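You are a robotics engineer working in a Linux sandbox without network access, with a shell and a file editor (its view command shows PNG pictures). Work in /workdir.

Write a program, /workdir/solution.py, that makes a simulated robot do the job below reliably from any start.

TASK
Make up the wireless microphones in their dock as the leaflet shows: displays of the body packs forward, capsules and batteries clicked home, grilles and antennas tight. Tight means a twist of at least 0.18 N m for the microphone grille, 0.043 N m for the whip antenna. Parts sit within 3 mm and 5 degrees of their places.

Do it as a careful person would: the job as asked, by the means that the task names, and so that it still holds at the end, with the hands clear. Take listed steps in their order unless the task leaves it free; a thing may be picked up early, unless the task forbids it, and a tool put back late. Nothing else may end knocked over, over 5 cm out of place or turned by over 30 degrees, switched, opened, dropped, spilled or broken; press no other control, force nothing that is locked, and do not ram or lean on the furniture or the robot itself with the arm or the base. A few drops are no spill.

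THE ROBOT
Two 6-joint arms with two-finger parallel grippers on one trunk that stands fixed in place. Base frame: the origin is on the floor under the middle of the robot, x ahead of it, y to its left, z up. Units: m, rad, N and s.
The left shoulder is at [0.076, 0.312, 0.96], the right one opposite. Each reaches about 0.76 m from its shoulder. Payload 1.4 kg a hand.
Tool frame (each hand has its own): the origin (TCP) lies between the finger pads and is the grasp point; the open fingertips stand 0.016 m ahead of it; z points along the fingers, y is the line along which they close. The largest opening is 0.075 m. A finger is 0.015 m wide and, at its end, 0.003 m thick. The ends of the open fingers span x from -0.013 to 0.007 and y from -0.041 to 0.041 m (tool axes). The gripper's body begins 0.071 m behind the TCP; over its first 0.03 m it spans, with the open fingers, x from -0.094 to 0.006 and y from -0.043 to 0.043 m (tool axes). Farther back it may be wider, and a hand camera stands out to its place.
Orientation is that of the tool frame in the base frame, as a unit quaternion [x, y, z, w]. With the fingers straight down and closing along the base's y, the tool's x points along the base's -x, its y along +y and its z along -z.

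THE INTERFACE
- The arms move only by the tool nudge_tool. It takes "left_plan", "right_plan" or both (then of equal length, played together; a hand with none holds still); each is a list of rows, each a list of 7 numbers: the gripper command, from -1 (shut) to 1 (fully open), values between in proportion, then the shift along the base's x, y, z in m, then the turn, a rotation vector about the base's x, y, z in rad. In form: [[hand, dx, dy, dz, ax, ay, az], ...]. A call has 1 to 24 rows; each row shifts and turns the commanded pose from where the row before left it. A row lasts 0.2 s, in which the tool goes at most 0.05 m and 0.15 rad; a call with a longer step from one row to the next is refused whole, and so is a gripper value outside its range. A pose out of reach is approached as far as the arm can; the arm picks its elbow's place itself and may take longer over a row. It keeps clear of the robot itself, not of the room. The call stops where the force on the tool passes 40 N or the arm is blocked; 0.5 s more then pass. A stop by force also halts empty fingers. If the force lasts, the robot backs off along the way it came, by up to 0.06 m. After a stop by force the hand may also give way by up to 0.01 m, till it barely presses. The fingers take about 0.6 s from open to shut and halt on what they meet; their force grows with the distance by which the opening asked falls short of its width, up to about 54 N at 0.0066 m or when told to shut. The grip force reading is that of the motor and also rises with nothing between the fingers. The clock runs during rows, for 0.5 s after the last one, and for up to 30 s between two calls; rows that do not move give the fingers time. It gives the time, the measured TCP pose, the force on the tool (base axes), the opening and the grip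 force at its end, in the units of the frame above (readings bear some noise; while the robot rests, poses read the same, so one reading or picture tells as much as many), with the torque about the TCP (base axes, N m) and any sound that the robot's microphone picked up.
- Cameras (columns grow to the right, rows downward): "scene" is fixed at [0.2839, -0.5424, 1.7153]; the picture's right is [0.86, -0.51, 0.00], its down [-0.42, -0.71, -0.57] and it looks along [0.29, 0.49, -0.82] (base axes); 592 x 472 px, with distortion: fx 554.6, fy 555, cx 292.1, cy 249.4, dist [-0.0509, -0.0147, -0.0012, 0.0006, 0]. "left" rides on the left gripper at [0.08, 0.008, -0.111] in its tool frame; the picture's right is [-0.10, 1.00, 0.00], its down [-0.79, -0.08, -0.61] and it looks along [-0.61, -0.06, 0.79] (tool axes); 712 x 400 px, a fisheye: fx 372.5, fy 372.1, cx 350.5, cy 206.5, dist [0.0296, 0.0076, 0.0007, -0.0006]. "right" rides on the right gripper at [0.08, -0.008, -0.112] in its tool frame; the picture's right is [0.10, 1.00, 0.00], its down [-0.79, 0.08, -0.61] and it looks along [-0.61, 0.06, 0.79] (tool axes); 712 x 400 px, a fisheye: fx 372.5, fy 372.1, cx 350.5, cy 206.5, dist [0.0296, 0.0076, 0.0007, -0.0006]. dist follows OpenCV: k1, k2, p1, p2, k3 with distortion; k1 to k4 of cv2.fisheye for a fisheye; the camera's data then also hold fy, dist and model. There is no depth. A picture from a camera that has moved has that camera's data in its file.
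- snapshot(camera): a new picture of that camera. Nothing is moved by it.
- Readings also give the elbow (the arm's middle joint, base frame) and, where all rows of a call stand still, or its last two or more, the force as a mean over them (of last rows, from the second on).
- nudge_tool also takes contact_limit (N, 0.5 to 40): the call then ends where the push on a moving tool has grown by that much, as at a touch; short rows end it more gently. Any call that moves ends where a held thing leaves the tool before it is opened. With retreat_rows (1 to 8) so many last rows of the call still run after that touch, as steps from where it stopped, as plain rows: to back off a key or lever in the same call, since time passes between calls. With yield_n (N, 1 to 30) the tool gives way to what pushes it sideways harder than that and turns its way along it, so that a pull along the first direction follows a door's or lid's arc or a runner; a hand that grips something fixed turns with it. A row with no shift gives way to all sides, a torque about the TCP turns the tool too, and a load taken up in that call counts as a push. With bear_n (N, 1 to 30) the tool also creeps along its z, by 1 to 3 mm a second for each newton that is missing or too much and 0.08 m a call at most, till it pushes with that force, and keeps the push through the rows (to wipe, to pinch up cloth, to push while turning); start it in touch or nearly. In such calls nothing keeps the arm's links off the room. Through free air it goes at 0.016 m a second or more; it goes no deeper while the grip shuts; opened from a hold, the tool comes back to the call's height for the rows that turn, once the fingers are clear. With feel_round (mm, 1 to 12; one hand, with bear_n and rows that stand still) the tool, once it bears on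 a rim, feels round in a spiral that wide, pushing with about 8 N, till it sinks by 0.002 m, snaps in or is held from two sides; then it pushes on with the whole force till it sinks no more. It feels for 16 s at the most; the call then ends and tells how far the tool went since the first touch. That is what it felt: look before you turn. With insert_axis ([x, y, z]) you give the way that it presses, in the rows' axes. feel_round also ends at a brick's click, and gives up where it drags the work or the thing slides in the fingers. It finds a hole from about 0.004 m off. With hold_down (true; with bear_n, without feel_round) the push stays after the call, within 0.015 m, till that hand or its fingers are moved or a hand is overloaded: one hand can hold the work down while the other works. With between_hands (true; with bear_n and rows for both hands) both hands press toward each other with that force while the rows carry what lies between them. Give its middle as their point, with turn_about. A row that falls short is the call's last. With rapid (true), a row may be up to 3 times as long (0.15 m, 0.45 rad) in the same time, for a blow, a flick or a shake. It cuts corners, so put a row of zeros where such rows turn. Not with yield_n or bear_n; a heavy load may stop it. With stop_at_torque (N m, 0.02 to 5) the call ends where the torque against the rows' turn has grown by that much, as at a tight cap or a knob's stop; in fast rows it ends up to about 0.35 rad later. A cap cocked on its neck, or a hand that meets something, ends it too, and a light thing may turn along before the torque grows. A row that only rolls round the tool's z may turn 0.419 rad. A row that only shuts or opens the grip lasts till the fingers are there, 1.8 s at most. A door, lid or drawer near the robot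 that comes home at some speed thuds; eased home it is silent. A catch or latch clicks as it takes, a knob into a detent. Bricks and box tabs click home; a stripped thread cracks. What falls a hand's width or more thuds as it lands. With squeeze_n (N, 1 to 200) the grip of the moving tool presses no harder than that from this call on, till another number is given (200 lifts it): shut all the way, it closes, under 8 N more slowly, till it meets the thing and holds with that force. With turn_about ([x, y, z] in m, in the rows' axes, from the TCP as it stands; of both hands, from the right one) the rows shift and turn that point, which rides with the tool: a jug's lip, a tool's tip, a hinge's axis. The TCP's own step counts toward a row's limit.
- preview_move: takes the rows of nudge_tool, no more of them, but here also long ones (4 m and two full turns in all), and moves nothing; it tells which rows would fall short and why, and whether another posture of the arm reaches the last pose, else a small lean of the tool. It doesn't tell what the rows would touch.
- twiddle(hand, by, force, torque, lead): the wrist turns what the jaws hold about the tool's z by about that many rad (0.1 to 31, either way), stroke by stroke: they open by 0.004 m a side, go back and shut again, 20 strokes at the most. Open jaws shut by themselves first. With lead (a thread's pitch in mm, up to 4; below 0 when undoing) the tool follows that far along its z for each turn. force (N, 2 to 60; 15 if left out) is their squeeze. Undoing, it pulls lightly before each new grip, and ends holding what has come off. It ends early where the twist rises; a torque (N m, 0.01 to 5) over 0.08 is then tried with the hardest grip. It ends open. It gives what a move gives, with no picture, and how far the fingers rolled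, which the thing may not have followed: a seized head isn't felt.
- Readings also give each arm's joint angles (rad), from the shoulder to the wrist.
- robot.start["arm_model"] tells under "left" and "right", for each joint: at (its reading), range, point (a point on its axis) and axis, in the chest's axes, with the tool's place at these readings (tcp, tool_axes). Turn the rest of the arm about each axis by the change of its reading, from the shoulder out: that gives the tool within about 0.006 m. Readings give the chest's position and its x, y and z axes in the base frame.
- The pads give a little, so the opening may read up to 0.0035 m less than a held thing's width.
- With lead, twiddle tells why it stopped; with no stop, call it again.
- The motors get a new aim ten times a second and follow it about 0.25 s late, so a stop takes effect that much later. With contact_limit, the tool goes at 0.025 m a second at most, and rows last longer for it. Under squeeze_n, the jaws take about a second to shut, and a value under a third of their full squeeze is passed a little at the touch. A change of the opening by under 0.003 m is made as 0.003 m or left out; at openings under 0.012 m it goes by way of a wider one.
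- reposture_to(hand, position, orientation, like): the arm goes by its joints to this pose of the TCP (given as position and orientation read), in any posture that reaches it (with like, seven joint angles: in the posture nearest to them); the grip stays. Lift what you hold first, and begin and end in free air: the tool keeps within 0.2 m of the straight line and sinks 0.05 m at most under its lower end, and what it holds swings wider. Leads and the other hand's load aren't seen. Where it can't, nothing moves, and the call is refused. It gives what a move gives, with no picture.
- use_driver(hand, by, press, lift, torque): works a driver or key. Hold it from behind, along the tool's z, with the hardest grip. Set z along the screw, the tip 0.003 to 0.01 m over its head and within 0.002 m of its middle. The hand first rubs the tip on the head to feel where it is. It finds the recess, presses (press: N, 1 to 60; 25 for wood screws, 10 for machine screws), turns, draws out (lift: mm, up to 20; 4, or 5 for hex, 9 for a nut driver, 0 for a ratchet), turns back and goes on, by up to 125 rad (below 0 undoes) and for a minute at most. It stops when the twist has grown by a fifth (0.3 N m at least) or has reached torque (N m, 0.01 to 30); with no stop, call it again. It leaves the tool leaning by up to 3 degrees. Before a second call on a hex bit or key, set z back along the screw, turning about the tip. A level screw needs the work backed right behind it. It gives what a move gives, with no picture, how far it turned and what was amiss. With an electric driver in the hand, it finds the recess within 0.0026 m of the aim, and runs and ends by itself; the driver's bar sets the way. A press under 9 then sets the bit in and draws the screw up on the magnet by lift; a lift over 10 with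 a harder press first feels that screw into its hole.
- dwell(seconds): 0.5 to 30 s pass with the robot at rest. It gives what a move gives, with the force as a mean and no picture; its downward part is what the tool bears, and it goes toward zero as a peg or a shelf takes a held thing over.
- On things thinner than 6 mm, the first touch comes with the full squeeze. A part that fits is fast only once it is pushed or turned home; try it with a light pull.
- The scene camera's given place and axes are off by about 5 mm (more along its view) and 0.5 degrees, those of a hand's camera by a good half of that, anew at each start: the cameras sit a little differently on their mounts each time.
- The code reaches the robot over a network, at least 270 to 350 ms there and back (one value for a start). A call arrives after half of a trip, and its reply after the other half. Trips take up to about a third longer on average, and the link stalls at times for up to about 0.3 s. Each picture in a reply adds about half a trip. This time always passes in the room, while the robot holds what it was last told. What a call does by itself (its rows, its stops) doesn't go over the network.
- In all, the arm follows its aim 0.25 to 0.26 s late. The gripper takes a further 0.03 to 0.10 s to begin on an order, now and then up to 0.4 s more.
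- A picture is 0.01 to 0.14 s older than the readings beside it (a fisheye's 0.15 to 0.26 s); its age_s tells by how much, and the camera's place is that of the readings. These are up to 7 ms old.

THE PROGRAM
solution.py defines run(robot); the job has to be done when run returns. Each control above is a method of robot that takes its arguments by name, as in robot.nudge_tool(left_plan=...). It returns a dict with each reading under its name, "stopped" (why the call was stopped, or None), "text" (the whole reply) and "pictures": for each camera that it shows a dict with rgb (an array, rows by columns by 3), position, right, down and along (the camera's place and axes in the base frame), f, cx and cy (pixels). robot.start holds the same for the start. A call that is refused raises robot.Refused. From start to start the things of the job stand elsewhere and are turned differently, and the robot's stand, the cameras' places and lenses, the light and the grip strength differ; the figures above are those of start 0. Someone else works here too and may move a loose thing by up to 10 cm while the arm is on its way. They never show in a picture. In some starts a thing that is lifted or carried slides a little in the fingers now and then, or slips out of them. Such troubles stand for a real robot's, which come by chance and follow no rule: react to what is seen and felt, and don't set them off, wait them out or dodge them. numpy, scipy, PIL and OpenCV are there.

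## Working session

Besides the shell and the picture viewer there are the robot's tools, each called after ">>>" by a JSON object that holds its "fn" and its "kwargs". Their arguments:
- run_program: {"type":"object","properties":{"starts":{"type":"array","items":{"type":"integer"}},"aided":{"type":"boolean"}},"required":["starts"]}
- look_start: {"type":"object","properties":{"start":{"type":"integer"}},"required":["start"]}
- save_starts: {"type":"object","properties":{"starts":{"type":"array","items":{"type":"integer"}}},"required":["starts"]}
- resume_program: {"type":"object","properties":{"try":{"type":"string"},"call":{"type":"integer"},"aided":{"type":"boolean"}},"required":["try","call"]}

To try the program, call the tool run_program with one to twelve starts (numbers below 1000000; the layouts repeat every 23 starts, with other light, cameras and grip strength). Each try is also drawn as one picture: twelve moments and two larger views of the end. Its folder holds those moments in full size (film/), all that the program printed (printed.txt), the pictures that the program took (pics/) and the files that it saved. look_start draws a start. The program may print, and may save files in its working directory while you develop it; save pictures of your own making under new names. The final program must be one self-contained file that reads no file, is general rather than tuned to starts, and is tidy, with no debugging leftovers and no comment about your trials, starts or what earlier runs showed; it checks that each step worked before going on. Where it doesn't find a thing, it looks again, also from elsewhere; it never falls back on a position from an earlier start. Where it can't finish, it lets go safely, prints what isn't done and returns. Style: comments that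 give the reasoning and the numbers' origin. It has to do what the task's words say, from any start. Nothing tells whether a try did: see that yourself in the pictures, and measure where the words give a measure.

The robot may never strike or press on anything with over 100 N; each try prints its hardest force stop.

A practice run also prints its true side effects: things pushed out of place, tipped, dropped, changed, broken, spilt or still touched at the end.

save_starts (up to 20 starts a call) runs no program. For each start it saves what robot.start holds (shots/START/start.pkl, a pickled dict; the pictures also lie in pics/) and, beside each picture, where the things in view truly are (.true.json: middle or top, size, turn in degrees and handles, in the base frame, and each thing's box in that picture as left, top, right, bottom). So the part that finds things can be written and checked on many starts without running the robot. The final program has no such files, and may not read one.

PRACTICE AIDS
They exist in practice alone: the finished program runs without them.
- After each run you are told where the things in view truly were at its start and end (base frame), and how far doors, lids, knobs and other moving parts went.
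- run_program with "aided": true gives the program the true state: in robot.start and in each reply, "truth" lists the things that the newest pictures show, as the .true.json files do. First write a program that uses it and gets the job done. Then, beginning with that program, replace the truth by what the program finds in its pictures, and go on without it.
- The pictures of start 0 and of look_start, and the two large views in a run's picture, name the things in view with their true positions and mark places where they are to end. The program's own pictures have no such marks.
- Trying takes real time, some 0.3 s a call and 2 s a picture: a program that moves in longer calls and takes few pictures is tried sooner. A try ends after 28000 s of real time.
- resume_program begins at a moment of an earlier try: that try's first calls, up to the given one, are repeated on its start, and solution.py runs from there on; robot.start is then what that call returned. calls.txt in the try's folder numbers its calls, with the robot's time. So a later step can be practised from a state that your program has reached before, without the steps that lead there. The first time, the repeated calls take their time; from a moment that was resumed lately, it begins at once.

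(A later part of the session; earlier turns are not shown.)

```bash
cd /workdir && cat src/i_job.py; grep -n "same_pose\|perched(" src/*.py
```

```text
# ----------------------------------------------------------------------------
# The job
# ----------------------------------------------------------------------------
TURN = 2 * np.pi
THREAD = 3 * TURN
# The squeezes for running a part down and for tightening it, and the twist that has to be read: what the task
# asks for, and as much again as such a reading is unsure.
SCREWS = {GRILLE: (10, FULL_SQUEEZE, 0.18 + 0.08), ANTENNA: (6, 30, 0.043 + 0.04)}
ATTEMPTS = 8
PATIENCE = 9000  # seconds after which no new attempt is begun; the job takes about a third of that


class Job(Mover):
    def __init__(self, robot):
        super().__init__(World(robot))
        world = self.world
        self.dock = Seat(world, 'the', DOCK, None)
        channels = ('CH1', 'CH2', 'CH3', 'CH4')
        # The seats in the leaflet's order. Their places are measured from parts that sit home.
        handles = [Seat(world, name, HANDLE, self.dock, (*xy, 10)) for name, xy in zip(channels, SOCKETS)]
        packs = [Seat(world, name, shape, self.dock, (x, y + 0.5, 10))
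                 for name, shape, (x, y) in zip(channels[2:], PACKS, POCKETS)]

        def pair(shapes, below, at):
            return [Seat(world, seat.name[:3], shape, seat, at) for shape, seat in zip(shapes, below)]

        self.seats = ([self.dock] + handles + pair(RINGS, handles, (0, 0, 135))
                      + pair([CAPSULE] * 2, handles, (0, 0, 155.5)) + pair([GRILLE] * 2, handles, (0, 0, 147))
                      + packs + pair([ANTENNA] * 2, packs, (22, 0, 82.5)) + pair([BATTERY] * 2, packs, (-9, 0, 33.6)))
        self.missing = set()  # what a whole search has not found

    def loose(self, seat):
        return [thing for thing in self.world.all(seat.shape) if thing.seat is None]

    def outlook(self, seats):
        """The cost of the hardest of these seats if they are filled in turn, with no loose part in the way."""
        world, worst = self.world, 0
        spare = [t for t in world.things if t.seat is None and t.shape in FITS]
        with world.supposing(dict.fromkeys(spare)):
            for seat in seats:
                thing = next((t for t in spare if t.shape is seat.shape and t.seat is None), None)
                if thing and seat.below.part and not seat.part and worst < NO:
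                    worst = max(worst, next((cost for goal in seat.stations(thing) if (cost := goal.check().cost.min()) < NO), NO))
                    thing.seat, thing.parent = seat, seat.base
                    thing.move_to(seat.at(0))
                    world.things.append(thing)
        return worst

    def bring_within_reach(self, seat):
        """Slide the dock a little if this seat is out of the hands' reach. It is drawn by an empty pocket, so
        before a pack goes in, all later seats are thought of too."""
        later = self.seats[self.seats.index(seat):]
        for seats in ([later] if seat.shape in PACKS else []) + [[seat]]:
            if self.outlook(seats) < NO:
                return
            self.clear_hands(put_down=True)
            if self.drag(self.dock.part, partial(self.outlook, seats), DOCK_PULLS):
                break
        if self.outlook([seat]) == NO:
            raise NoWay('no hand reaches its place')

    def take_up(self, seat):
        """Get a loose part into a hand that can seat it. Gives that arm and the part's spin on the seat."""
        for _ in range(6):
            loose = sorted(self.loose(seat), key=lambda t: np.linalg.norm(t.middle - seat.at(0)[:3, 3]))
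            if not loose:
                raise Trouble('it is nowhere to be seen')
            self.bring_within_reach(seat)
            if taken := self.fetch(loose, seat):
                return taken
            if not self.make_way(loose, seat):
                break
        for thing in loose:
            thing.grain = np.inf  # perhaps it doesn't lie as it seems to
        raise NoWay('no grasp brings it to its place')

    def mount(self, seat):
        """Bring a loose part to its seat and leave it there. A capsule is clicked home while still held."""
        arm, spin = self.take_up(seat)
        arm.heard, thing, height = '', arm.load, seat.fit.landing
        try:
            self.insert(arm, seat, spin)
        except Trouble:
            # A part that is stuck in its seat, or has slipped into it, is best left there and looked at.
            aside, above, _ = seat.miss(thing)
            if arm.load and aside < 7 * MM and above < max(seat.fit.entry + (0.015 if self.slipped(arm) else -0.008), seat.fit.release):
                self.relax(arm)
                self.leave_in(arm, seat, spin, height)
            raise
        if seat.shape is CAPSULE:
            seat.clicked = self.clicked(arm) or self.press(arm, arm.T, thing.local[:3, 3], seat.fit.release)
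            height = 0
        elif seat.shape is ANTENNA:
            self.park(arm.partner)
            spins = spin @ rot_z(-np.arange(5, 31, 5) * DEG)
            arm.follow(arm.joints(self.tool_for(arm, seat.at(height - MM) @ spins)), speed=0.6, free=False)
            spin = spins[-1]
        self.leave_in(arm, seat, spin, height)

    def screw(self, seat):
        """Run a part down its thread lightly, then turn it hard till the twist that it needs has been read three times.

        Its pocket holds a pack, but a handle spins freely in its socket. Leant on at the grille, it binds there
        with ten times the force. The hand leans along the dock and bears down, so that this neither tips nor slides.
        """
        light, firm, wanted = SCREWS[seat.shape]
        along = self.dock.part.T[:3, 0] * (seat.shape is GRILLE)
        strokes = Strokes(self, seat.part, along)
        while seat.turned + 2 * (strokes.high - strokes.low) < 0.85 * THREAD:
            strokes.stroke(light, gauged=False)
        friction = np.clip(np.mean([strokes.stroke(light) for _ in range(2)]), 0.04, 0.1)
        start = seat.turned
        while seat.tight < 3 and seat.turned < start + 2.5 * TURN:
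            newtons = 7 if seat.turned < 1.25 * THREAD else 9
            force = newtons * (along - 1.15 * UP) if along.any() else None
            try:
                seat.tight += np.sum(strokes.stroke(firm, force=force) - friction > wanted) * (seat.turned > THREAD)
            except Trouble:
                # Only a part that won't turn any more rolls out of so hard a grip.
                seat.tight += strokes.arm.width < strokes.width - 5 * MM and seat.turned > THREAD
                raise
        strokes.leave()
        seat.take_to_be(0, 1)
        seat.base.jolt(2.5)
        self.confirm(strokes.arm, seat.part)
        if seat.tight < 3:
            raise Trouble('the %s did not come tight' % seat.name)

    def complete(self, seat):
        if seat is self.dock:
            if not self.world.all(DOCK):
                raise Trouble('it is nowhere to be seen')
            self.world.all(DOCK)[0].seat = seat
            return
        if seat.below.part is None and seat.below is not self.dock:
            self.complete(seat.below)
        self.clear_up(seat.base.root)
        self.clear_up(seat.base)
        if seat.part:
            self.inspect(seat.part)  # the last attempt may have knocked it off
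        else:
            seat.start_over()
            self.mount(seat)
        if seat.shape in PRESSES:
            # A click between two calls isn't heard. Such a part is known by sitting in its place, however hard it is pressed.
            seat.clicked = seat.clicked or (seat.presses > 1 and seat.sits()) or self.press_with_fingertips(seat)
            if not seat.clicked:
                raise Trouble('the %s did not click' % seat.name)
        elif seat.shape in SCREWS:
            self.screw(seat)
        elif not seat.sits():
            # No click or twist vouches for this part, and one view may mislead.
            self.inspect(seat.part)
            if not seat.sits():
                seat.part.seat = None
                raise Trouble('the %s does not sit in its place' % seat.name)
        print('   result', np.array(seat.miss(seat.part)) / [MM, MM, DEG], vs_truth(self.world, seat.part))  # DEV

    def clear_hands(self, put_down=False):
        """After trouble: let go of what is only gripped, lift what is held, and bring both arms home."""
        world = self.world
        for turn, arm in product(range(4), world.arms):
            try:
                if arm.grip == -1 and not arm.load:
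                    self.relax(arm)
                    arm.open_to(arm.width + RELEASE_GAP + 1.5 * MM)
                if turn < 1 + bool(arm.load):
                    continue
                if arm.load and (put_down or not arm.parked):
                    self.check_load(arm)
                    if world.room(arm, arm.q[None], arm.width, loaded=True)[0] < 3 * MM:
                        T = arm.T
                        self.creep(arm, lambda height, T=T: shift(0, 0, height) @ T, 0.04, 3)
                    if put_down:
                        self.set_aside(arm)
                self.park(arm)
            except Trouble as trouble:
                print(trouble)

    def attend_to(self, seat):
        """Make a few attempts at a seat. What has gone astray might stand in the way, so it is sought first."""
        world = self.world
        for arm in world.arms:
            arm.reserve = 0
        self.failures = 0
        while self.failures < ATTEMPTS and world.arms[0].time < PATIENCE:
            print('== %s  t=%.0f' % (seat.name, self.world.robot.t))  # DEV
            try:
                if set(world.lost) - self.missing or not (seat.part or self.loose(seat)):
                    self.take_stock()
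                    self.missing = set(world.lost)
                self.complete(seat)
                seat.done = True
                checkpoint(self.world.robot, self)  # DEV
                return
            except Exception as trouble:  # also a reckoning that fails on odd data must not leave a part in mid-air
                print('%s: %s' % (seat.name, trouble))
                isinstance(trouble, Trouble) or print('CRASH', __import__('traceback').format_exc())  # DEV
                self.failures += 3 if isinstance(trouble, NoWay) else 1
                self.clear_hands(put_down=self.failures % 3 == 2)  # now and then a new grasp is tried
                world.look()
        self.clear_hands(put_down=True)

    def ready_for(self, seat):
        """Nothing goes over a part that isn't in place yet."""
        earlier = self.seats[:self.seats.index(seat)]
        return all(other.done for other in earlier if other is seat.below or (seat.shape is GRILLE and other.below is seat.below))

    def review(self):
        """Look once more at each part that shows. What is gone from its place has to be done again."""
        for seat in self.seats[1:]:
            try:
                if seat.done and seat.part and seat.shape in (GRILLE, ANTENNA, BATTERY):
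                    self.inspect(seat.part)
            except Trouble as trouble:
                print(trouble)
            seat.done = seat.done and seat.part is not None

    def work(self):
        for _ in range(2):
            for seat in self.seats:
                if not seat.done and self.ready_for(seat):
                    self.attend_to(seat)
            self.review()
            if all(seat.done for seat in self.seats):
                break
        self.clear_hands(put_down=True)
        for seat in self.seats:
            if not seat.done:
                print('not done:', seat.name)
src/b_shapes.py:223:def same_pose(shape, A, B, within):
src/e_sight.py:37:def perched(shape, T):
src/e_sight.py:374:        return to_others > -4 * MM and (max(to_others, freest) < 4 * MM or not perched(thing.shape, T))
src/e_sight.py:385:            if not parent and shape is not GRILLE and perched(shape, T):
src/e_sight.py:483:                        and same_pose(thing.shape, result[0], thing.T, MM + 2 * view.grain(thing.middle))):
src/e_sight.py:505:            thing.rest_on(None, T, PERCHED if perched(thing.shape, T) else RESTING)
```

```bash
cd /workdir && export OPENBLAS_NUM_THREADS=1 PYTHONPATH=$PYTHONPATH:dev && python3 - <<'EOF'
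from ed import edit
edit('src/b_shapes.py',
('''RED_RING = Shape('red ring', [tube(17.7, 0, 11.8, (205, 75, 62)), spot(13.5, 11.8, (90, 80, 62), trust=0.5, vague=True)])
BLUE_RING = Shape('blue ring', [tube(17.7, 0, 11.8, (68, 118, 200)), spot(13.5, 11.8, (58, 85, 95), trust=0.5, vague=True)])
RINGS = (RED_RING, BLUE_RING)
''','''RINGS = RED_RING, BLUE_RING = tuple(
    Shape(name, [tube(17.7, 0, 11.8, colour)] + [spot(13.5, z, bore, trust=0.5, vague=True) for z in (0, 11.8)])
    for name, colour, bore in (('red ring', (205, 75, 62), (90, 80, 62)), ('blue ring', (68, 118, 200), (58, 85, 95))))
'''),
('''def same_pose(shape, A, B, within):
    """Whether two poses of a shape are about the same, but for its symmetry."""
    across = angle_between(A[:3, 0], B[:3, 0])
    across = 0 if shape in ROUND else min(across, np.pi - across) if shape in (BATTERY, HOLDER) else across
    return (np.linalg.norm(place(A, shape.centre) - place(B, shape.centre)) < within
            and max(across, angle_between(A[:3, 2], B[:3, 2])) < 25 * DEG)
''','''def most_alike(shape, T, old):
    """Of all the poses in which a shape looks just as in T, the one that is turned least from an old pose."""
    poses = T @ rot_z(np.arange(0, 360, 3 if shape in ROUND else 180 if shape in (BATTERY, HOLDER) else 360) * DEG)
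    if shape in RINGS:  # both faces are alike, so it is never upside down
        poses = np.concatenate([poses, poses @ upside_down(shape)])
        poses = poses[poses[:, 2, 2] > -0.3]
    return poses[np.sum(poses[:, :3, :3] * old[:3, :3], (1, 2)).argmax()]


def same_pose(shape, A, B, within):
    return np.linalg.norm(place(A - B, shape.centre)) < within and np.linalg.norm(gap(A, B)[3:]) < 25 * DEG
'''))
edit('src/e_sight.py',
('''    return not np.all(np.abs(np.abs(flat[:, 2]) - np.abs(T[2])) < [0.06, 0.06, 0.06, 4 * MM], 1).any()
''','''    across = np.inf if shape in ROUND else 0.06
    return not np.all(np.abs(np.abs(flat[:, 2]) - np.abs(T[2])) < [across, across, 0.06, 4 * MM], 1).any()
'''),
('''        # The leaflet can't be a piece of something larger, so its edges may make up for unclear surroundings. A grille that
        # has rolled lies in its own deep shadow, and its collar gleams.
''','''        # Good edges may make up for unclear surroundings: the leaflet can't be a piece of something larger, and what has
        # fallen may lie in deep shadow. A grille that has rolled lies in its own, and its collar gleams.
'''),
('''            slack = max(agreed - 0.8, 0) if shape is LEAFLET else 0.17 * thing.may_roll
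''','''            slack = 0.17 if thing.may_roll else max(agreed - 0.8, 0) * (shape is LEAFLET or (thing.fell and shape not in LARGE))
'''),
('''                return T, parent
        return None

    def retrace''','''                return most_alike(shape, T, thing.T), parent
        return None

    def retrace'''))
edit('src/g_skills.py',
('''        if missed or np.linalg.norm(gap(thing.T, was) / spread_of(25, 25)) > 1:
''','''        # From here it may just be hidden. That is believed once it has been seen in its place again from elsewhere.
        hidden = self.failures and thing in self.seen and self.seen[thing][0] <= 8 and thing.root.grain < np.inf
        if (missed and not hidden) or np.linalg.norm(gap(thing.T, was) / spread_of(25, 25)) > 1:
'''))
EOF
sed -n '/^def gap/,/^$/p;/^def place/,/^$/p' src/a_geometry.py; grep -n "not where\|look [0-9]* \|==" runs/062_start168/dbg.txt | sed -n 1,400p | grep -B2 "not where" | cut -c1-260 | head -40
```

```text
def place(T, points):
    return np.asarray(points, float) @ np.swapaxes(T[..., :3, :3], -1, -2) + (
        T[..., None, :3, 3] if T.ndim > 2 else T[:3, 3])

def gap(A, B):
    """Shift and rotation vector, in base axes, that lead from pose B to pose A."""
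    return np.r_[A[:3, 3] - B[:3, 3], Rotation.from_matrix(A[:3, :3] @ B[:3, :3].T).as_rotvec()]

337:   look 63 [410] right 3.9s  
339:   look 64 [414] right 0.6s  
340:CH3 black pack: the black pack is not where it was thought to be
--
343:   look 66 [420] right 3.7s  
345:   look 67 [423] right 0.6s  
346:CH3 black pack: the black pack is not where it was thought to be
--
349:   look 69 [429] right 4.1s  
351:   look 70 [432] right 0.5s  
352:CH3 black pack: the black pack is not where it was thought to be
--
355:   look 72 [438] right 9.4s  
357:   look 73 [441] right 0.2s  
358:CH3 black pack: the black pack is not where it was thought to be
--
361:   look 75 [447] right 4.1s  
363:   look 76 [450] right 0.2s  
364:CH3 black pack: the black pack is not where it was thought to be
```

```bash
cd /workdir && sed -n 332,346p runs/062_start168/dbg.txt | cut -c1-300; sed -n '/def look/,/return seen/p' dev/full.py | head -50; sh dev/t95.sh
```

```text
CH3 black pack: (injected)
   weight black pack [0.9]
the black pack slipped out of the right hand
   look 62 [407] scene 3.3s  +black pack
== CH3 black pack  t=757
   look 63 [410] right 3.9s  
  legs [('right', -15, 7, 1.6, 2.3), ('left', 65, 4, 2.1, 1.7)]
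   look 64 [414] right 0.6s  
CH3 black pack: the black pack is not where it was thought to be
   look 65 [417] scene 3.4s  
== CH3 black pack  t=790
   look 66 [420] right 3.7s  
  legs [('right', -15, 7, 1.5, 2.3), ('left', 65, 4, 2.1, 1.7)]
   look 67 [423] right 0.6s  
CH3 black pack: the black pack is not where it was thought to be
#0 161 beige p/blue t90 z-728: [21 2.0 g0o0] [22 hid] [23 1.3 g0o0] [25 1.3 g27o26] [27 hid] [40 hid] [44 hid] 
#1 161 handle/hold t81 z28: [171 1.1 g10o10] [172 0.3 g10o10] ok ok ok ok 
#2 161 handle/hold t89 z32: [179 1.1 g8o8] [180 0.2 g10o10] ok [182 0.1 g8o7] 
#3 162 beige p/hold t19 z52: ok [16 0.3 g34o34] ok [18 0.2 g34o26] 
43 of 108 1.7 s each
#4 162 beige p/batt t76 z28: [20 1.0 t75 e28] [21 0.3 t103 e9] [22 0.2 g26o14] [23 0.1 g26o16] 
#5 162 battery/hold t82 z19: [54 0.9 g10o0] [56 hid] ok ok ok 
#6 162 battery/hold t90 z14: ok ok [63 0.2 g24o17] [64 0.2 g23o14] 
#7 162 antenna/dock t90 z7: [84 hid] ok ok ok ok ok ok 
37 of 101 1.7 s each
#8 164 black p/hold t107 z21: [16 1.5 g34o34] [18 hid] ok ok [27 0.2 g34o30] 
#9 164 black p/hold t90 z19: [29 1.5 g34o34] [30 hid] ok ok ok ok [45 0.6 g24o13] 
#10 164 handle/batt t89 z17: [43 hid] [44 hid] ok ok ok 
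#11 164 handle/hold t89 z17: [51 hid] [52 hid] [53 hid] ok ok [58 hid] [69 0.3 g3o0] 
#12 166 handle/dock t80 z29: [15 1.0 t102 e13] [16 0.3 g8o7] [17 0.2 g9o9] [22 0.3 g10o9] ok [25 0.2 g8o8] ok 
#13 166 handle/dock t89 z17: [32 1.1 t89 e23] ok [36 0.3 g8o7] ok ok [47 0.2 g8o3] 
#15 166 red rin/hold t90 z18: [65 0.9 t77 e6] [66 0.2 g13o12] [67 0.2 t56 e4] ok ok ok [83 0.2 t59 e4] 
#16 166 capsule/blue t138 z15: [94 1.1 g18o6] [96 hid] [97 0.5 g18o7] [98 0.5 g18o6] [101 0.6 g0o0] [102 0.5 g18o6] [107 0.5 g7o3] 
#17 167 black p/dock t133 z35: [16 1.0 t55 e11] [17 0.3 g32o30] [18 0.2 t132 e10] [20 0.2 g30o30] ok [25 0.2 g29o22] [26 0.2 g17o5] 
#18 167 black p/hold t90 z28: [30 0.3 g33o31] [33 0.5 g29o29] [36 hid] [38 hid] [39 hid] [41 0.3 g34o19] [42 0.3 g31o30] 
#20 168 handle/dock t89 z17: ok [16 0.3 t71 e30] [17 hid] [20 hid] [21 0.2 t89 e12] [22 0.2 t89 e12] [23 0.3 g10o10] 
#21 168 black p/hold t90 z30: ok [52 0.7 t90 e82] [53 0.3 g34o24] [54 0.2 t89 e9] [56 0.5 t89 e9] [59 hid] [60 hid] 
#22 168 black p/hold t67 z29: [62 0.9 t69 e10] [63 0.2 t67 e10] [64 hid] [66 0.2 g34o28] [69 0.2 g34o32] [72 0.2 g34o32] [75 0.2 t67 e10] 
#23 169 handle/blue t89 z17: ok [17 hid] ok [22 hid] [23 hid] [25 hid] [26 hid] 
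#24 169 handle/hold t89 z17: ok ok ok [45 0.2 g6o6] 
#25 169 red rin/hold t0 z6: [58 1.6 t55 e15] [59 0.2 t0 e9] [60 0.2 t0 e9] [61 0.2 t0 e9] 
#26 169 red rin/hold t48 z17: [63 1.6 t73 e7] [64 0.2 g14o11] [65 0.2 t60 e17] [66 0.2 t48 e15] 
#27 169 capsule/hold t180 z13: [79 1.5 t143 e13] [80 0.2 t175 e10] [81 0.2 g15o0] [82 0.2 g15o0] [87 0.2 g9o3] [88 0.2 g14o4] [92 0.2 t180 e9] 
#28 169 capsule/hold t90 z11: ok [96 0.2 t90 e9] [98 0.2 g21o17] 
#29 169 black p/batt t53 z37: [116 1.5 t67 e16] [118 0.4 t90 e18] [119 0.4 g27o27] [120 0.5 g21o19] [121 hid] [123 0.7 t110 e43] [124 hid] 
#30 170 handle/hold t98 z24: [18 1.0 g10o10] ok [21 hid] ok [23 0.2 g7o4] 
#31 170 handle/hold t89 z32: [25 1.0 g10o10] [26 hid] ok ok ok 
#32 170 red rin/dock t180 z6: ok ok [46 hid] [47 hid] ok ok 
#33 170 red rin/hold t146 z15: [54 1.0 g0o0] [55 hid] [56 0.4 g11o10] [58 0.2 t90 e8] [59 0.2 g7o2] [60 0.2 g12o3] 
#34 170 capsule/batt t92 z24: [78 hid] [80 0.4 g0o0] [81 0.4 g18o6] [83 hid] ok [87 0.2 g22o1] [97 0.2 g13o10] 
#35 170 capsule/batt t90 z25: [113 1.1 g22o10] [114 0.5 g0o0] [116 0.5 g3o0] [117 hid] [119 0.7 g1o0] [120 0.7 t88 e26] [129 0.2 g8o0] 
#36 170 black p/hold t90 z14: ok [184 0.5 t104 e12] ok ok [189 0.6 t88 e29] ok ok 
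#37 170 black p/hand t90 z14: [199 1.4 g30o30] 
#38 174 beige p/dock t39 z54: [15 1.4 t141 e5] [16 0.2 t132 e6] [17 0.2 g18o11] 
#39 174 beige p/dock t35 z41: [24 1.5 t55 e29] [25 0.5 g10o0] [26 0.2 g30o28] [28 0.3 t140 e14] [29 0.2 g32o28] [32 0.3 g13o0] [34 0.2 g13o0] 
#40 174 handle/hold t89 z17: [40 1.7 t89 e17] [42 0.2 g10o8] ok ok ok 
#41 175 handle/batt t89 z17: [16 hid] [18 hid] ok ok [21 0.2 g9o6] ok 
#42 175 handle/hold t89 z32: [27 1.5 g10o10] [28 hid] ok [32 0.2 g7o4] ok ok 
#43 175 red rin/dock t180 z6: [66 hid] ok [70 hid] [71 0.2 t0 e7] [72 hid] ok [76 0.2 t0 e8] 
#44 175 red rin/hold t180 z22: [79 hid] [80 hid] [81 0.4 g4o0] [83 hid] [85 hid] [86 0.6 g2o0] [96 0.2 g8o1] 
#45 175 capsule/dock t90 z10: [146 hid] [149 0.5 g17o10] 
```

```bash
cd /workdir && export OPENBLAS_NUM_THREADS=1 PYTHONPATH=$PYTHONPATH:dev; cat dev/ovs.py | head -30; cat dev/props.py; python3 dev/t96.py "[22,12,18,17]" 7
```

```text
import sys,glob,cv2,numpy as np
# ovs.py RUN cols scale crop|- idx...
d=sorted(glob.glob(f'runs/{sys.argv[1]}*'))[-1]; cols=int(sys.argv[2]); sc=float(sys.argv[3]); ims=[]
for k in sys.argv[5:]:
    im=cv2.imread(f'{d}/ov/{int(k):03d}.jpg')
    if sys.argv[4]!='-': x0,y0,x1,y1=[2*int(v) for v in sys.argv[4].split(',')]; im=im[y0:y1,x0:x1]
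    im=cv2.resize(im,None,fx=sc/2,fy=sc/2,interpolation=cv2.INTER_AREA); cv2.putText(im,k,(3,15),0,.6,(0,255,255),2); ims.append(im)
while len(ims)%cols: ims.append(0*ims[0])
cv2.imwrite('view/a.png',np.vstack([np.hstack(ims[i:i+cols]) for i in range(0,len(ims),cols)]))
def run(robot):
    job = Job(Spy(robot)); CAP[0] = 1600
    seed = int(abs(robot.start['left_position'][0] * 1e4 + robot.start['pictures']['scene']['rgb'].sum()))
    rng = np.random.default_rng(seed); plain = Hands.travel; met = {}; busy = []
    def target(w, thing):
        r = thing.shape.radius; kind = rng.uniform()
        others = [t for t in w.things if t.parent is None and t.shape in (HANDLE, BATTERY, *RINGS) and t.middle[2] < .765]
        if kind < .6 or (kind > .8 and not others):
            return 'holder', place(w.all(HOLDER)[0].T, (rng.uniform(-.08, .08), rng.choice([-1, 1]) * (.028 + r * rng.uniform(-.3, .5)), .016))
        if kind < .8:
            return 'dock', place(w.all(DOCK)[0].T, (rng.uniform(-.15, .15), -(.05 + r * rng.uniform(.25, .5)), .046))
        t = others[rng.integers(len(others))]
        return t.name, t.middle * [1, 1, 2] + [*rng.normal(size=2) * .3 * r, -TABLE_Z]
    def travel(h, arm, q):
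        w, thing = h.world, arm.load
        if thing and thing.shape is busy[-1].shape and met.get(thing.shape, 0) < 2 and w.all(HOLDER) and w.all(DOCK):
            met[thing.shape] = met.get(thing.shape, 0) + 1
            for k in range(60):
                name, p = target(w, thing); b = BASE[arm.side]
                az = np.arctan2(*(p - b)[1::-1])
                tools = leaning(az + rng.uniform(-.4, .4, 300), rng.uniform(-.3, 1.3, 300)) @ rot_z(rng.uniform(-1.5, 1.5, 300) * (rng.uniform(size=300) < .7))
                P = tools @ thing.local; mid = place(P, [thing.shape.centre])[:, 0]; low = place(P, thing.shape.skin)[..., 2].min(1)
                tools = shift(p - np.c_[mid[:, :2], low - rng.uniform(.006, .02, 300)]) @ tools
                Q = arm.joints(tools); c = np.maximum(strain(Q), strain(arm.joints(shift(0, 0, .06) @ tools))) + 150 * (mid[:, 2] - low)
                if c.min() == NO: continue
                c[c < NO] += np.where(w.room(arm, Q[c < NO], min(arm.width + .016, WIDEST), loaded=True) > .004, 0, NO)
                if c.min() < NO and (route := w.route(arm, Q[c.argmin()])):
                    arm.follow(route); arm.open_to(min(arm.width + .016, WIDEST)); h.withdraw(arm, shift(0, 0, .06) @ arm.T); arm.shut(30)
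                    w.robot.snapshot(camera='scene')
                    print('INJECTED drop of', thing.name, 'on', name, tr(w, thing))
                    job.loose = lambda seat, t=thing: [x for x in Job.loose(job, seat) if x is t or x.shape is not t.shape]
                    raise Trouble('(injected)')
        return plain(h, arm, q)
    Hands.travel = travel
    Job.screw = lambda job, seat: None
    global checkpoint; checkpoint = lambda *a: None
    for i in ((0, 1, 3, 5, 9) if seed % 5 < 2 else (0, 9, 13, 11, 1) if seed % 2 else (0, 10, 14, 12, 2)):
        busy.append(job.seats[i])
        if job.ready_for(job.seats[i]): job.attend_to(job.seats[i])
    job.clear_hands(put_down=True)
    builtins.print('t=%.0f calls=%d looks=%d done=%s' % (job.world.robot.t, job.world.robot.n, LOOKS[0], [s.name for s in job.seats if s.done]))
#22:62 black pack on holder tilt 67 z 29 dist 0.88 g34 o34
    ev 747 agreed 0.85 len 96 free 0.93 gaps -1.8 0.9 0.9 perched 1 tilt 69 err 10.3
    ev 524 agreed 0.68 len 94 free 0.85 gaps -2.1 0.5 0.5 perched 1 tilt 69 err 10.6
#22:63 black pack on holder tilt 67 z 29 dist 0.25 g34 o33
    ev 3024 agreed 0.83 len 179 free 0.74 gaps -1.8 1.7 1.7 perched 1 tilt 67 err 9.7
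    ev 873 agreed 0.28 len 218 free 0.80 gaps 12.5 0.4 3.4 perched 1 tilt 86 err 11.6
#22:66 black pack on holder tilt 67 z 29 dist 0.24 g34 o28
    ev 2408 agreed 0.60 len 165 free 0.00 gaps 0.0 27.6 0.0 perched 0 tilt 90 err 171.4
    ev 2327 agreed 0.63 len 71 free 0.00 gaps 0.2 29.1 2.2 perched 1 tilt 92 err 188.0
#22:69 black pack on holder tilt 67 z 29 dist 0.25 g34 o32
    ev 1336 agreed 0.37 len 203 free 0.76 gaps 15.9 0.5 2.0 perched 1 tilt 91 err 10.2
    ev 1083 agreed 0.28 len 146 free 0.72 gaps 14.1 -1.3 2.6 perched 1 tilt 158 err 40.6
#22:72 black pack on holder tilt 67 z 29 dist 0.25 g34 o32
    ev 818 agreed 0.30 len 190 free 0.83 gaps 15.4 -0.7 0.2 perched 1 tilt 91 err 28.6
    ev 809 agreed 0.30 len 190 free 0.83 gaps 15.2 -0.9 0.3 perched 1 tilt 91 err 28.6
#22:75 black pack on holder tilt 67 z 29 dist 0.25 g34 o34
    ev 3368 agreed 0.78 len 213 free 0.78 gaps -1.4 1.9 1.9 perched 1 tilt 67 err 9.9
    ev 3355 agreed 0.77 len 218 free 0.77 gaps -0.8 2.1 2.5 perched 1 tilt 67 err 9.8
#12:15 handle on dock tilt 80 z 29 dist 0.98 g8 o8
    ev 399 agreed 0.88 len 27 free 0.96 gaps -0.0 -6.6 -0.2 perched 0 tilt 89 err 16.9
    ev 396 agreed 0.87 len 24 free 0.96 gaps -0.0 -6.6 0.2 perched 0 tilt 89 err 16.5
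#12:16 handle on dock tilt 80 z 29 dist 0.26 g8 o7
    ev 1206 agreed 0.50 len 100 free 0.78 gaps -0.0 -12.2 -2.3 perched 0 tilt 89 err 46.3
    ev 1141 agreed 0.50 len 107 free 0.84 gaps -0.0 -11.7 -2.3 perched 0 tilt 89 err 37.5
#12:17 handle on dock tilt 80 z 29 dist 0.19 g9 o9
    ev 296 agreed 0.11 len 150 free 0.15 gaps -0.0 24.6 0.2 perched 0 tilt 89 err 184.2
    ev 273 agreed 0.10 len 147 free 0.16 gaps -0.0 23.6 0.2 perched 0 tilt 89 err 183.7
#12:22 handle on dock tilt 80 z 29 dist 0.26 g10 o9
    ev 1878 agreed 0.36 len 170 free 0.00 gaps -0.0 15.3 0.2 perched 0 tilt 89 err 161.2
    ev 1822 agreed 0.35 len 171 free 0.00 gaps -0.0 15.4 0.2 perched 0 tilt 89 err 161.2
#12:23 handle on dock tilt 80 z 29 dist 0.22 g10 o9
    ev 4307 agreed 0.85 len 156 free 0.79 gaps -6.4 -1.2 -1.2 perched 1 tilt 77 err 5.3
    ev 4211 agreed 0.83 len 156 free 0.79 gaps -6.4 -1.4 -1.4 perched 1 tilt 77 err 5.2
#12:25 handle on dock tilt 80 z 29 dist 0.25 g8 o8
    ev 2920 agreed 0.63 len 131 free 0.77 gaps 1.1 -15.7 18.6 perched 1 tilt 122 err 75.4
    ev 2683 agreed 0.56 len 154 free 0.78 gaps 2.6 -6.0 0.3 perched 1 tilt 121 err 39.7
#12:28 handle on dock tilt 80 z 29 dist 0.26 g9 o7
    ev 3521 agreed 0.88 len 143 free 0.94 gaps -0.3 0.6 0.6 perched 1 tilt 79 err 5.0
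    ev 3395 agreed 0.86 len 139 free 0.91 gaps -2.0 0.2 0.2 perched 1 tilt 78 err 5.2
#18:30 black pack on holder tilt 90 z 28 dist 0.26 g33 o31
    ev 2105 agreed 0.61 len 178 free 0.68 gaps -0.4 5.2 5.2 perched 1 tilt 91 err 5.6
    ev 2090 agreed 0.61 len 180 free 0.68 gaps -1.0 6.1 6.1 perched 1 tilt 90 err 6.9
#18:33 black pack on holder tilt 90 z 28 dist 0.49 g29 o29
    ev 360 agreed 0.33 len 121 free 0.69 gaps -0.1 11.3 0.9 perched 1 tilt 91 err 14.0
    ev 335 agreed 0.30 len 124 free 0.68 gaps 0.2 11.3 0.2 perched 0 tilt 90 err 14.6
#18:41 black pack on holder tilt 90 z 28 dist 0.25 g34 o19
    ev 2593 agreed 0.61 len 198 free 0.56 gaps -1.7 4.8 4.8 perched 1 tilt 88 err 6.4
    ev 2561 agreed 0.60 len 182 free 0.56 gaps -0.6 5.5 5.5 perched 1 tilt 89 err 6.4
#18:42 black pack on holder tilt 90 z 28 dist 0.25 g31 o30
    ev 1573 agreed 0.50 len 186 free 0.69 gaps 2.8 4.1 9.8 perched 1 tilt 93 err 10.9
    ev 904 agreed 0.25 len 132 free 0.30 gaps -0.7 0.7 1.4 perched 1 tilt 91 err 21.2
#17:16 black pack on dock tilt 133 z 35 dist 1.03 g22 o22
    ev 211 agreed 0.56 len 58 free 0.98 gaps 0.8 -1.0 0.9 perched 1 tilt 55 err 11.2
    ev 199 agreed 0.52 len 57 free 0.98 gaps 0.4 0.1 0.4 perched 1 tilt 54 err 10.8
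#17:17 black pack on dock tilt 133 z 35 dist 0.25 g32 o30
    ev 712 agreed 0.22 len 195 free 0.81 gaps 1.0 -7.9 1.0 perched 1 tilt 73 err 13.7
    ev 614 agreed 0.19 len 208 free 0.86 gaps 1.1 -4.6 8.7 perched 1 tilt 74 err 19.2
#17:18 black pack on dock tilt 133 z 35 dist 0.20 g28 o21
    ev 4439 agreed 0.86 len 225 free 0.97 gaps -1.0 2.3 2.3 perched 1 tilt 132 err 10.4
    ev 4385 agreed 0.86 len 227 free 0.97 gaps -1.0 2.4 2.4 perched 1 tilt 132 err 10.4
#17:20 black pack on dock tilt 133 z 35 dist 0.25 g30 o30
    ev 582 agreed 0.18 len 178 free 0.86 gaps 0.2 -2.9 0.2 perched 0 tilt 90 err 21.4
    ev 486 agreed 0.19 len 171 free 0.80 gaps 0.2 -9.1 0.2 perched 0 tilt 90 err 21.4
#17:23 black pack on dock tilt 133 z 35 dist 0.20 g30 o20
    ev 3536 agreed 0.72 len 193 free 0.96 gaps -0.3 1.8 1.9 perched 1 tilt 129 err 4.4
    ev 3058 agreed 0.62 len 196 free 0.96 gaps -0.4 1.3 1.4 perched 1 tilt 128 err 4.4
#17:25 black pack on dock tilt 133 z 35 dist 0.25 g29 o22
    ev 577 agreed 0.19 len 190 free 0.91 gaps 0.2 -2.3 0.2 perched 0 tilt 90 err 21.2
    ev 492 agreed 0.17 len 204 free 0.94 gaps 0.6 -0.9 0.8 perched 1 tilt 87 err 16.7
#17:26 black pack on dock tilt 133 z 35 dist 0.21 g17 o5
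    ev 303 agreed 0.20 len 118 free 0.76 gaps 0.1 -18.3 0.1 perched 0 tilt 90 err 26.5
    ev 295 agreed 0.19 len 143 free 0.75 gaps 0.1 -20.0 0.1 perched 0 tilt 90 err 28.1
```

```bash
cd /workdir && export OPENBLAS_NUM_THREADS=1 PYTHONPATH=$PYTHONPATH:dev; python3 dev/ovs.py 062_start168 2 1 - 63 64
```

```text
(no output)
```

View /workdir/view/a.png

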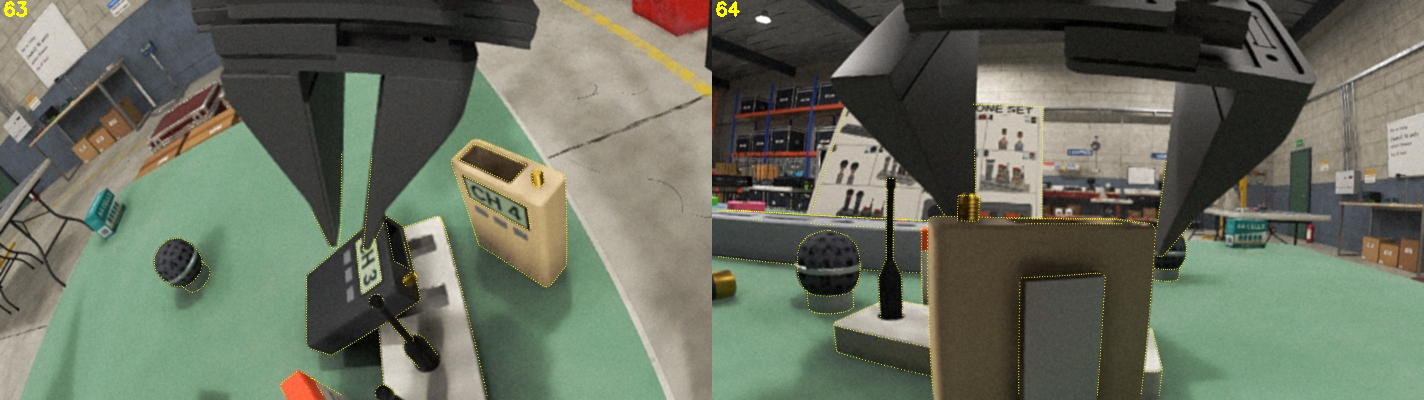

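```bash
cd /workdir && export OPENBLAS_NUM_THREADS=1 PYTHONPATH=$PYTHONPATH:dev; cat dev/fall.sh; (time sh dev/fall.sh) 2>&1 | tail -40 | cut -c1-250
```

```text
#!/bin/sh
cd /workdir; export OPENBLAS_NUM_THREADS=1
L=${@:-23 24 25 26 27 28 30 31 32 33 34 50 52 58 59 60 61 62 64 65 66 67 68}; L=$(echo $L | tr ' ' '\n'); A=$(echo "$L" | awk 'NR%2'); B=$(echo "$L" | awk 'NR%2==0')
python3 dev/fnd.py $A > /tmp/o1 2>&1 & python3 dev/fnd.py $B > /tmp/o2 2>&1; wait; cat /tmp/o1 /tmp/o2 | grep -v "^   register" | sort -n | cut -c1-220
   align [ 0. -8. -8.] [0. 0. 0. 0. 0. 0.]
   align [55.2 69.2] [ -0.4  -0.3  -0.8   3.2 -11.4   2.9]
   bare leaflet Rating(evidence=array([2067.8]), size=array([12573.8]), shown=array([0.3]), match=array([0.5]), bare=array([0.4]))
   bare leaflet Rating(evidence=array([3510.2]), size=array([9793.6]), shown=array([0.2]), match=array([0.6]), bare=array([0.3]))
   bare leaflet Rating(evidence=array([4775.6]), size=array([12558.6]), shown=array([0.2]), match=array([0.7]), bare=array([0.3]))
   overlap battery holder
   overlap black pack handle
   overlap black pack handle
23 10s rms 0.9 lost [] off []
24 16s rms 0.6 lost [] off []
25 9s rms 0.6 lost [] off []
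26 23s rms 0.6 lost ['leaflet'] off []
27 13s rms 0.7 lost [] off []
28 10s rms 1.7 lost [] off ['grille 4']
30 9s rms 0.8 lost [] off []
31 10s rms 0.8 lost [] off []
32 17s rms 0.9 lost [] off []
33 16s rms 1.1 lost [] off []
34 9s rms 1.6 lost [] off []
50 12s rms 0.6 lost [] off []
52 11s rms 0.8 lost [] off []
58 13s rms 0.7 lost [] off []
59 11s rms 1.1 lost [] off []
60 13s rms 1.1 lost [] off []
61 10s rms 1.1 lost [] off []
62 10s rms 0.9 lost [] off []
64 11s rms 0.8 lost [] off []
65 9s rms 0.9 lost [] off []
66 11s rms 1.7 lost [] off ['capsule 5 tilt0/90']
67 18s rms 1.0 lost [] off []
68 9s rms 1.0 lost [] off []

real	2m32.183s
user	4m36.112s
sys	0m5.896s
```

```bash
cd /workdir && export OPENBLAS_NUM_THREADS=1 PYTHONPATH=$PYTHONPATH:dev; SRC=dev/src_061 sh dev/fall.sh 26 28 66 67 | grep -v "^  "; (python3 dev/t90.py 3 2>&1 | tail -12 | cut -c1-200) & (timeout 400 python3 dev/t80.py 2>&1 | tail -20 | cut -c1-200); wait
```

```text
26 22s rms 0.6 lost [] off []
28 9s rms 1.7 lost [] off ['grille 4']
66 10s rms 1.2 lost ['capsule'] off []
67 16s rms 0.9 lost [] off ['black pack 648 yaw+46']
2046_scene 2.5s [ 0.5 -0.9  2.2] up [ 12.6 -70.1  15.2] d1.30 [20.4 95.8]
2051_right 1.4s [0.9 0.5 0.6] up [  5.9 -71.5  17.5] d0.46 [ 44.8 100. ]
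2054_right 0.3s [0.9 1.1 0.6] up [  3.7 -71.4  18.2] d0.46 [ 56. 100.]

## 173 109 [0.449, -0.319, 0.758]: [0.46 106/72 e8] [0.43 106/73 e7] [0.14 109/73 e10] [0.24 108/72 e7] [0.46 105/73 e8] [0.46 106/72 e8] [0.46 105/73 e8] [0.39 105/73 e7] [0.46 105/72 e9] 
## 174 110 [0.425, -0.313, 0.759]: [0.43 108/-165 e6] [0.27 110/-164 e6] [0.30 g14o10] [0.46 g9o0] [0.43 110/-165 e6] [0.43 109/-165 e7] [0.44 107/-165 e5] [0.43 106/-165 e5] 
## 176 81 [0.362, -0.365, 0.755]: [0.47 83/-110 e5] [0.47 83/-110 e4] [0.47 84/-110 e5] [0.22 90/-105 e10] [0.49 83/-109 e5] [0.18 81/-110 e4] 
## 180 90 [0.527, -0.207, 0.749]: [0.25 90/-52 e7] [0.20 90/-51 e6] [0.17 90/-52 e6] 
## 181 90 [0.446, -0.145, 0.764]: [0.45 g9o0] [0.47 96/-170 e3] [0.41 109/-168 e7] [0.45 g9o0] [0.47 97/-170 e3] [0.43 105/-167 e6] 
## 181 90 [0.493, -0.13, 0.765]: [0.48 97/-170 e50] [0.47 108/-167 e52] [0.44 102/-170 e51] [0.46 105/-167 e51] [0.48 98/-171 e50] [0.47 108/-167 e52] 0.4562076532615806
```

```bash
cd /workdir && export OPENBLAS_NUM_THREADS=1 PYTHONPATH=$PYTHONPATH:dev; cat dev/fnd.py | cut -c1-220; diff -r dev/src_061 src | grep -c '^[<>]'
```

```text
# offline survey replay: python3 dev/fnd.py [-v] starts...
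from offline import *
G=load(); globals().update(G)
import builtins,time; print=builtins.print
class Replay:
    def __init__(s,n):
        old=glob.glob(f'/workdir/runs/*_start{n}/survey.pkl')
        if old: s.start,s.out=pickle.load(open(old[-1],'rb'))
        else:
            d=sorted(glob.glob(f'/workdir/runs/*_start{n}'))[0 if int(n)!=40 and int(n)!=49 else -1]; s.start,log=read_log(d); s.out=[]; last=s.start
            for _,name,kw,r,look in log:
                if name!='snapshot': last=r
                elif len(s.out)<10: s.out.append(dict(camera=kw['camera'],picture=pickle.load(open(f'{d}/ov/{look:03d}.pkl','rb'))['picture'],reply=last,lean=[np.zeros(6)]*2))
        s.truth=Fake(int(n)%23).truth
    def snapshot(s,camera): return {'pictures':{camera:s.now['picture']}}
def errors(w,truth):
    """per thing error after the best rigid alignment in the plane"""
    pairs=[]
    for t in w.things:
        c=[x for x in truth if TRUE_SHAPES.get(x['name']) is t.shape]
        if c: pairs.append((t,min(c,key=lambda x:np.linalg.norm(x['centre']-t.middle))))
    if not pairs: return []
    P=np.array([t.middle[:2] for t,_ in pairs]); Q=np.array([x['centre'][:2] for _,x in pairs]); ok=np.linalg.norm(P-Q,axis=1)<.04
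    if ok.sum()>=3:
        a=(P-P[ok].mean(0))@[1,1j]; b=(Q-Q[ok].mean(0))@[1,1j]; r=np.sum((b*a.conj())[ok]); r/=abs(r); e=abs(a*r-b); dy=np.angle(r)
    else: e=np.linalg.norm(P-Q,axis=1); dy=0
    out=[]
    for (t,x),d in zip(pairs,e):
        flag=''
        if t.shape in (DOCK,HOLDER,BLACK_PACK,BEIGE_PACK):
            y=wrap(np.arctan2(t.T[1,0],t.T[0,0])+dy-x['yaw']*DEG)/DEG
            if t.shape is HOLDER: y=(y+90)%180-90
            if abs(y)>4: flag+=' yaw%+.0f'%y
        if t.shape is HANDLE:
            y=wrap(np.arctan2(t.T[1,2],t.T[0,2])+dy-(x['yaw']+90)*DEG)/DEG
            if abs(y)>4: flag+=' yaw%+.0f'%y
        tilt=angle_between(t.T[:3,2],UP)/DEG
        if abs(tilt-x['tilt'])>15 or abs(t.middle[2]-x['centre'][2])>.005: flag+=' tilt%.0f/%.0f'%(tilt,x['tilt'])
        out.append((t,d*1e3,flag))
    return out
def draw(w,view):
    im=view.rgb.copy()
    bodies=[(t.shape,t.T) for t in w.things]
    if bodies:
        e=Edges(view,bodies+[b for a in w.arms for b in a.bodies()],range(len(bodies)),2.)
        if len(e.owner):
            for u in view.project(e.points(bodies)): cv2.circle(im,(int(u[0]*8),int(u[1]*8)),4,(255,0,255),-1,cv2.LINE_8,3)
    return cv2.resize(im,(640,360),interpolation=cv2.INTER_AREA)
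def replay(n,verbose=False,hook=None):
    r=Replay(n); w=World(r); ims=[]; t0=time.process_time()
    for k,o in enumerate(r.out if len(r.out)!=9 or r.out[1]["reply"]["left_joint angles"][0]>0 else [r.out[i] for i in (0,2,3,4,1,6,7,8,5)]):
        r.now=o
        for a,l in zip(w.arms,o['lean']): a.take(o['reply'] if 'left_position' in o['reply'] else o['moved']); a.lean=l
        arm={a.side:a for a in w.arms}.get(o['camera'])
        seen=w.look(arm)
        if hook: hook(w,seen,o)
        if verbose:
            print(k,o['camera'],'%.1fs'%(time.process_time()-t0),'lost',[t.name for t in w.lost],'| off',['%s %.0f%s'%(t.name,d,f) for t,d,f in errors(w,r.truth) if d>6 or f],'| poor',['%s %.0f/%.2f'%(t.name,*v) for t,v 
            ims.append(draw(w,w.view))
    E=errors(w,r.truth)
    print(n,'%.0fs'%(time.process_time()-t0),'rms %.1f'%np.sqrt(np.mean([d*d for _,d,_ in E if d<10])),'lost',[t.name for t in w.lost],'off',['%s %.0f%s'%(t.name,d,f) for t,d,f in E if d>3 or f],flush=True)
    if verbose: cv2.imwrite('/workdir/view/a.png',np.vstack([np.hstack(ims[-9:][i:i+3]) for i in range(0,9,3)])[...,::-1])
    return w
if __name__=='__main__':
    for n in sys.argv[1:]:
        if n!='-v': replay(n,'-v' in sys.argv)
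115
```

```bash
cd /workdir && export OPENBLAS_NUM_THREADS=1 PYTHONPATH=$PYTHONPATH:dev; sed -i 's/r=Replay(n); w=World(r); ims/r=Replay(n); w=World(r); w.rng=np.random.default_rng(int(os.environ.get("SEED",0))); ims/' dev/fnd.py; for s in 1 2 3 4; do (SEED=$s python3 dev/fnd.py 26 | grep -v "^  " | sed 's/^/new /') & (SEED=$s SRC=dev/src_061 python3 dev/fnd.py 26 | grep -v "^  "| sed 's/^/old /'); wait; done
```

```text
new 26 21s rms 0.6 lost ['antenna', 'antenna'] off ['holder 425 yaw+7']
old 26 23s rms 0.7 lost ['leaflet'] off []
new 26 14s rms 0.7 lost [] off []
old 26 14s rms 0.8 lost [] off []
new 26 10s rms 0.6 lost [] off []
old 26 10s rms 0.6 lost [] off []
old 26 14s rms 1.0 lost [] off ['capsule 3']
new 26 15s rms 0.5 lost [] off []
```

```bash
cd /workdir && export OPENBLAS_NUM_THREADS=1 PYTHONPATH=$PYTHONPATH:dev; SEED=1 python3 dev/fnd.py -v 26 | cut -c1-330
```

```text
0 scene 8.0s lost ['leaflet', 'dock', 'holder', 'black pack', 'beige pack', 'capsule', 'antenna', 'battery', 'antenna', 'battery'] | off [] | poor []
   register 118 of 139, 5 of 7, doubt 28
1 left 13.9s lost ['leaflet', 'holder', 'black pack', 'beige pack', 'capsule', 'antenna', 'battery', 'antenna', 'battery'] | off [] | poor ['capsule 13/0.43']
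2 left 16.5s lost ['leaflet', 'black pack', 'beige pack', 'antenna', 'antenna'] | off ['holder 437 yaw+7'] | poor []
3 left 19.2s lost ['leaflet', 'black pack', 'antenna', 'antenna'] | off ['holder 437 yaw+7'] | poor []
4 left 19.5s lost ['leaflet', 'black pack', 'antenna', 'antenna'] | off ['holder 438 yaw+7'] | poor []
   register 69 of 114, 2 of 6, doubt 28
5 right 20.8s lost ['leaflet', 'antenna', 'antenna'] | off ['holder 430 yaw+7'] | poor ['holder 104/0.50']
6 right 21.9s lost ['antenna', 'antenna'] | off ['holder 427 yaw+6'] | poor ['holder 95/0.50']
7 right 22.7s lost ['antenna', 'antenna'] | off ['holder 425 yaw+7'] | poor []
8 right 22.9s lost ['antenna', 'antenna'] | off ['holder 425 yaw+7'] | poor []
26 23s rms 0.6 lost ['antenna', 'antenna'] off ['holder 425 yaw+7']
```

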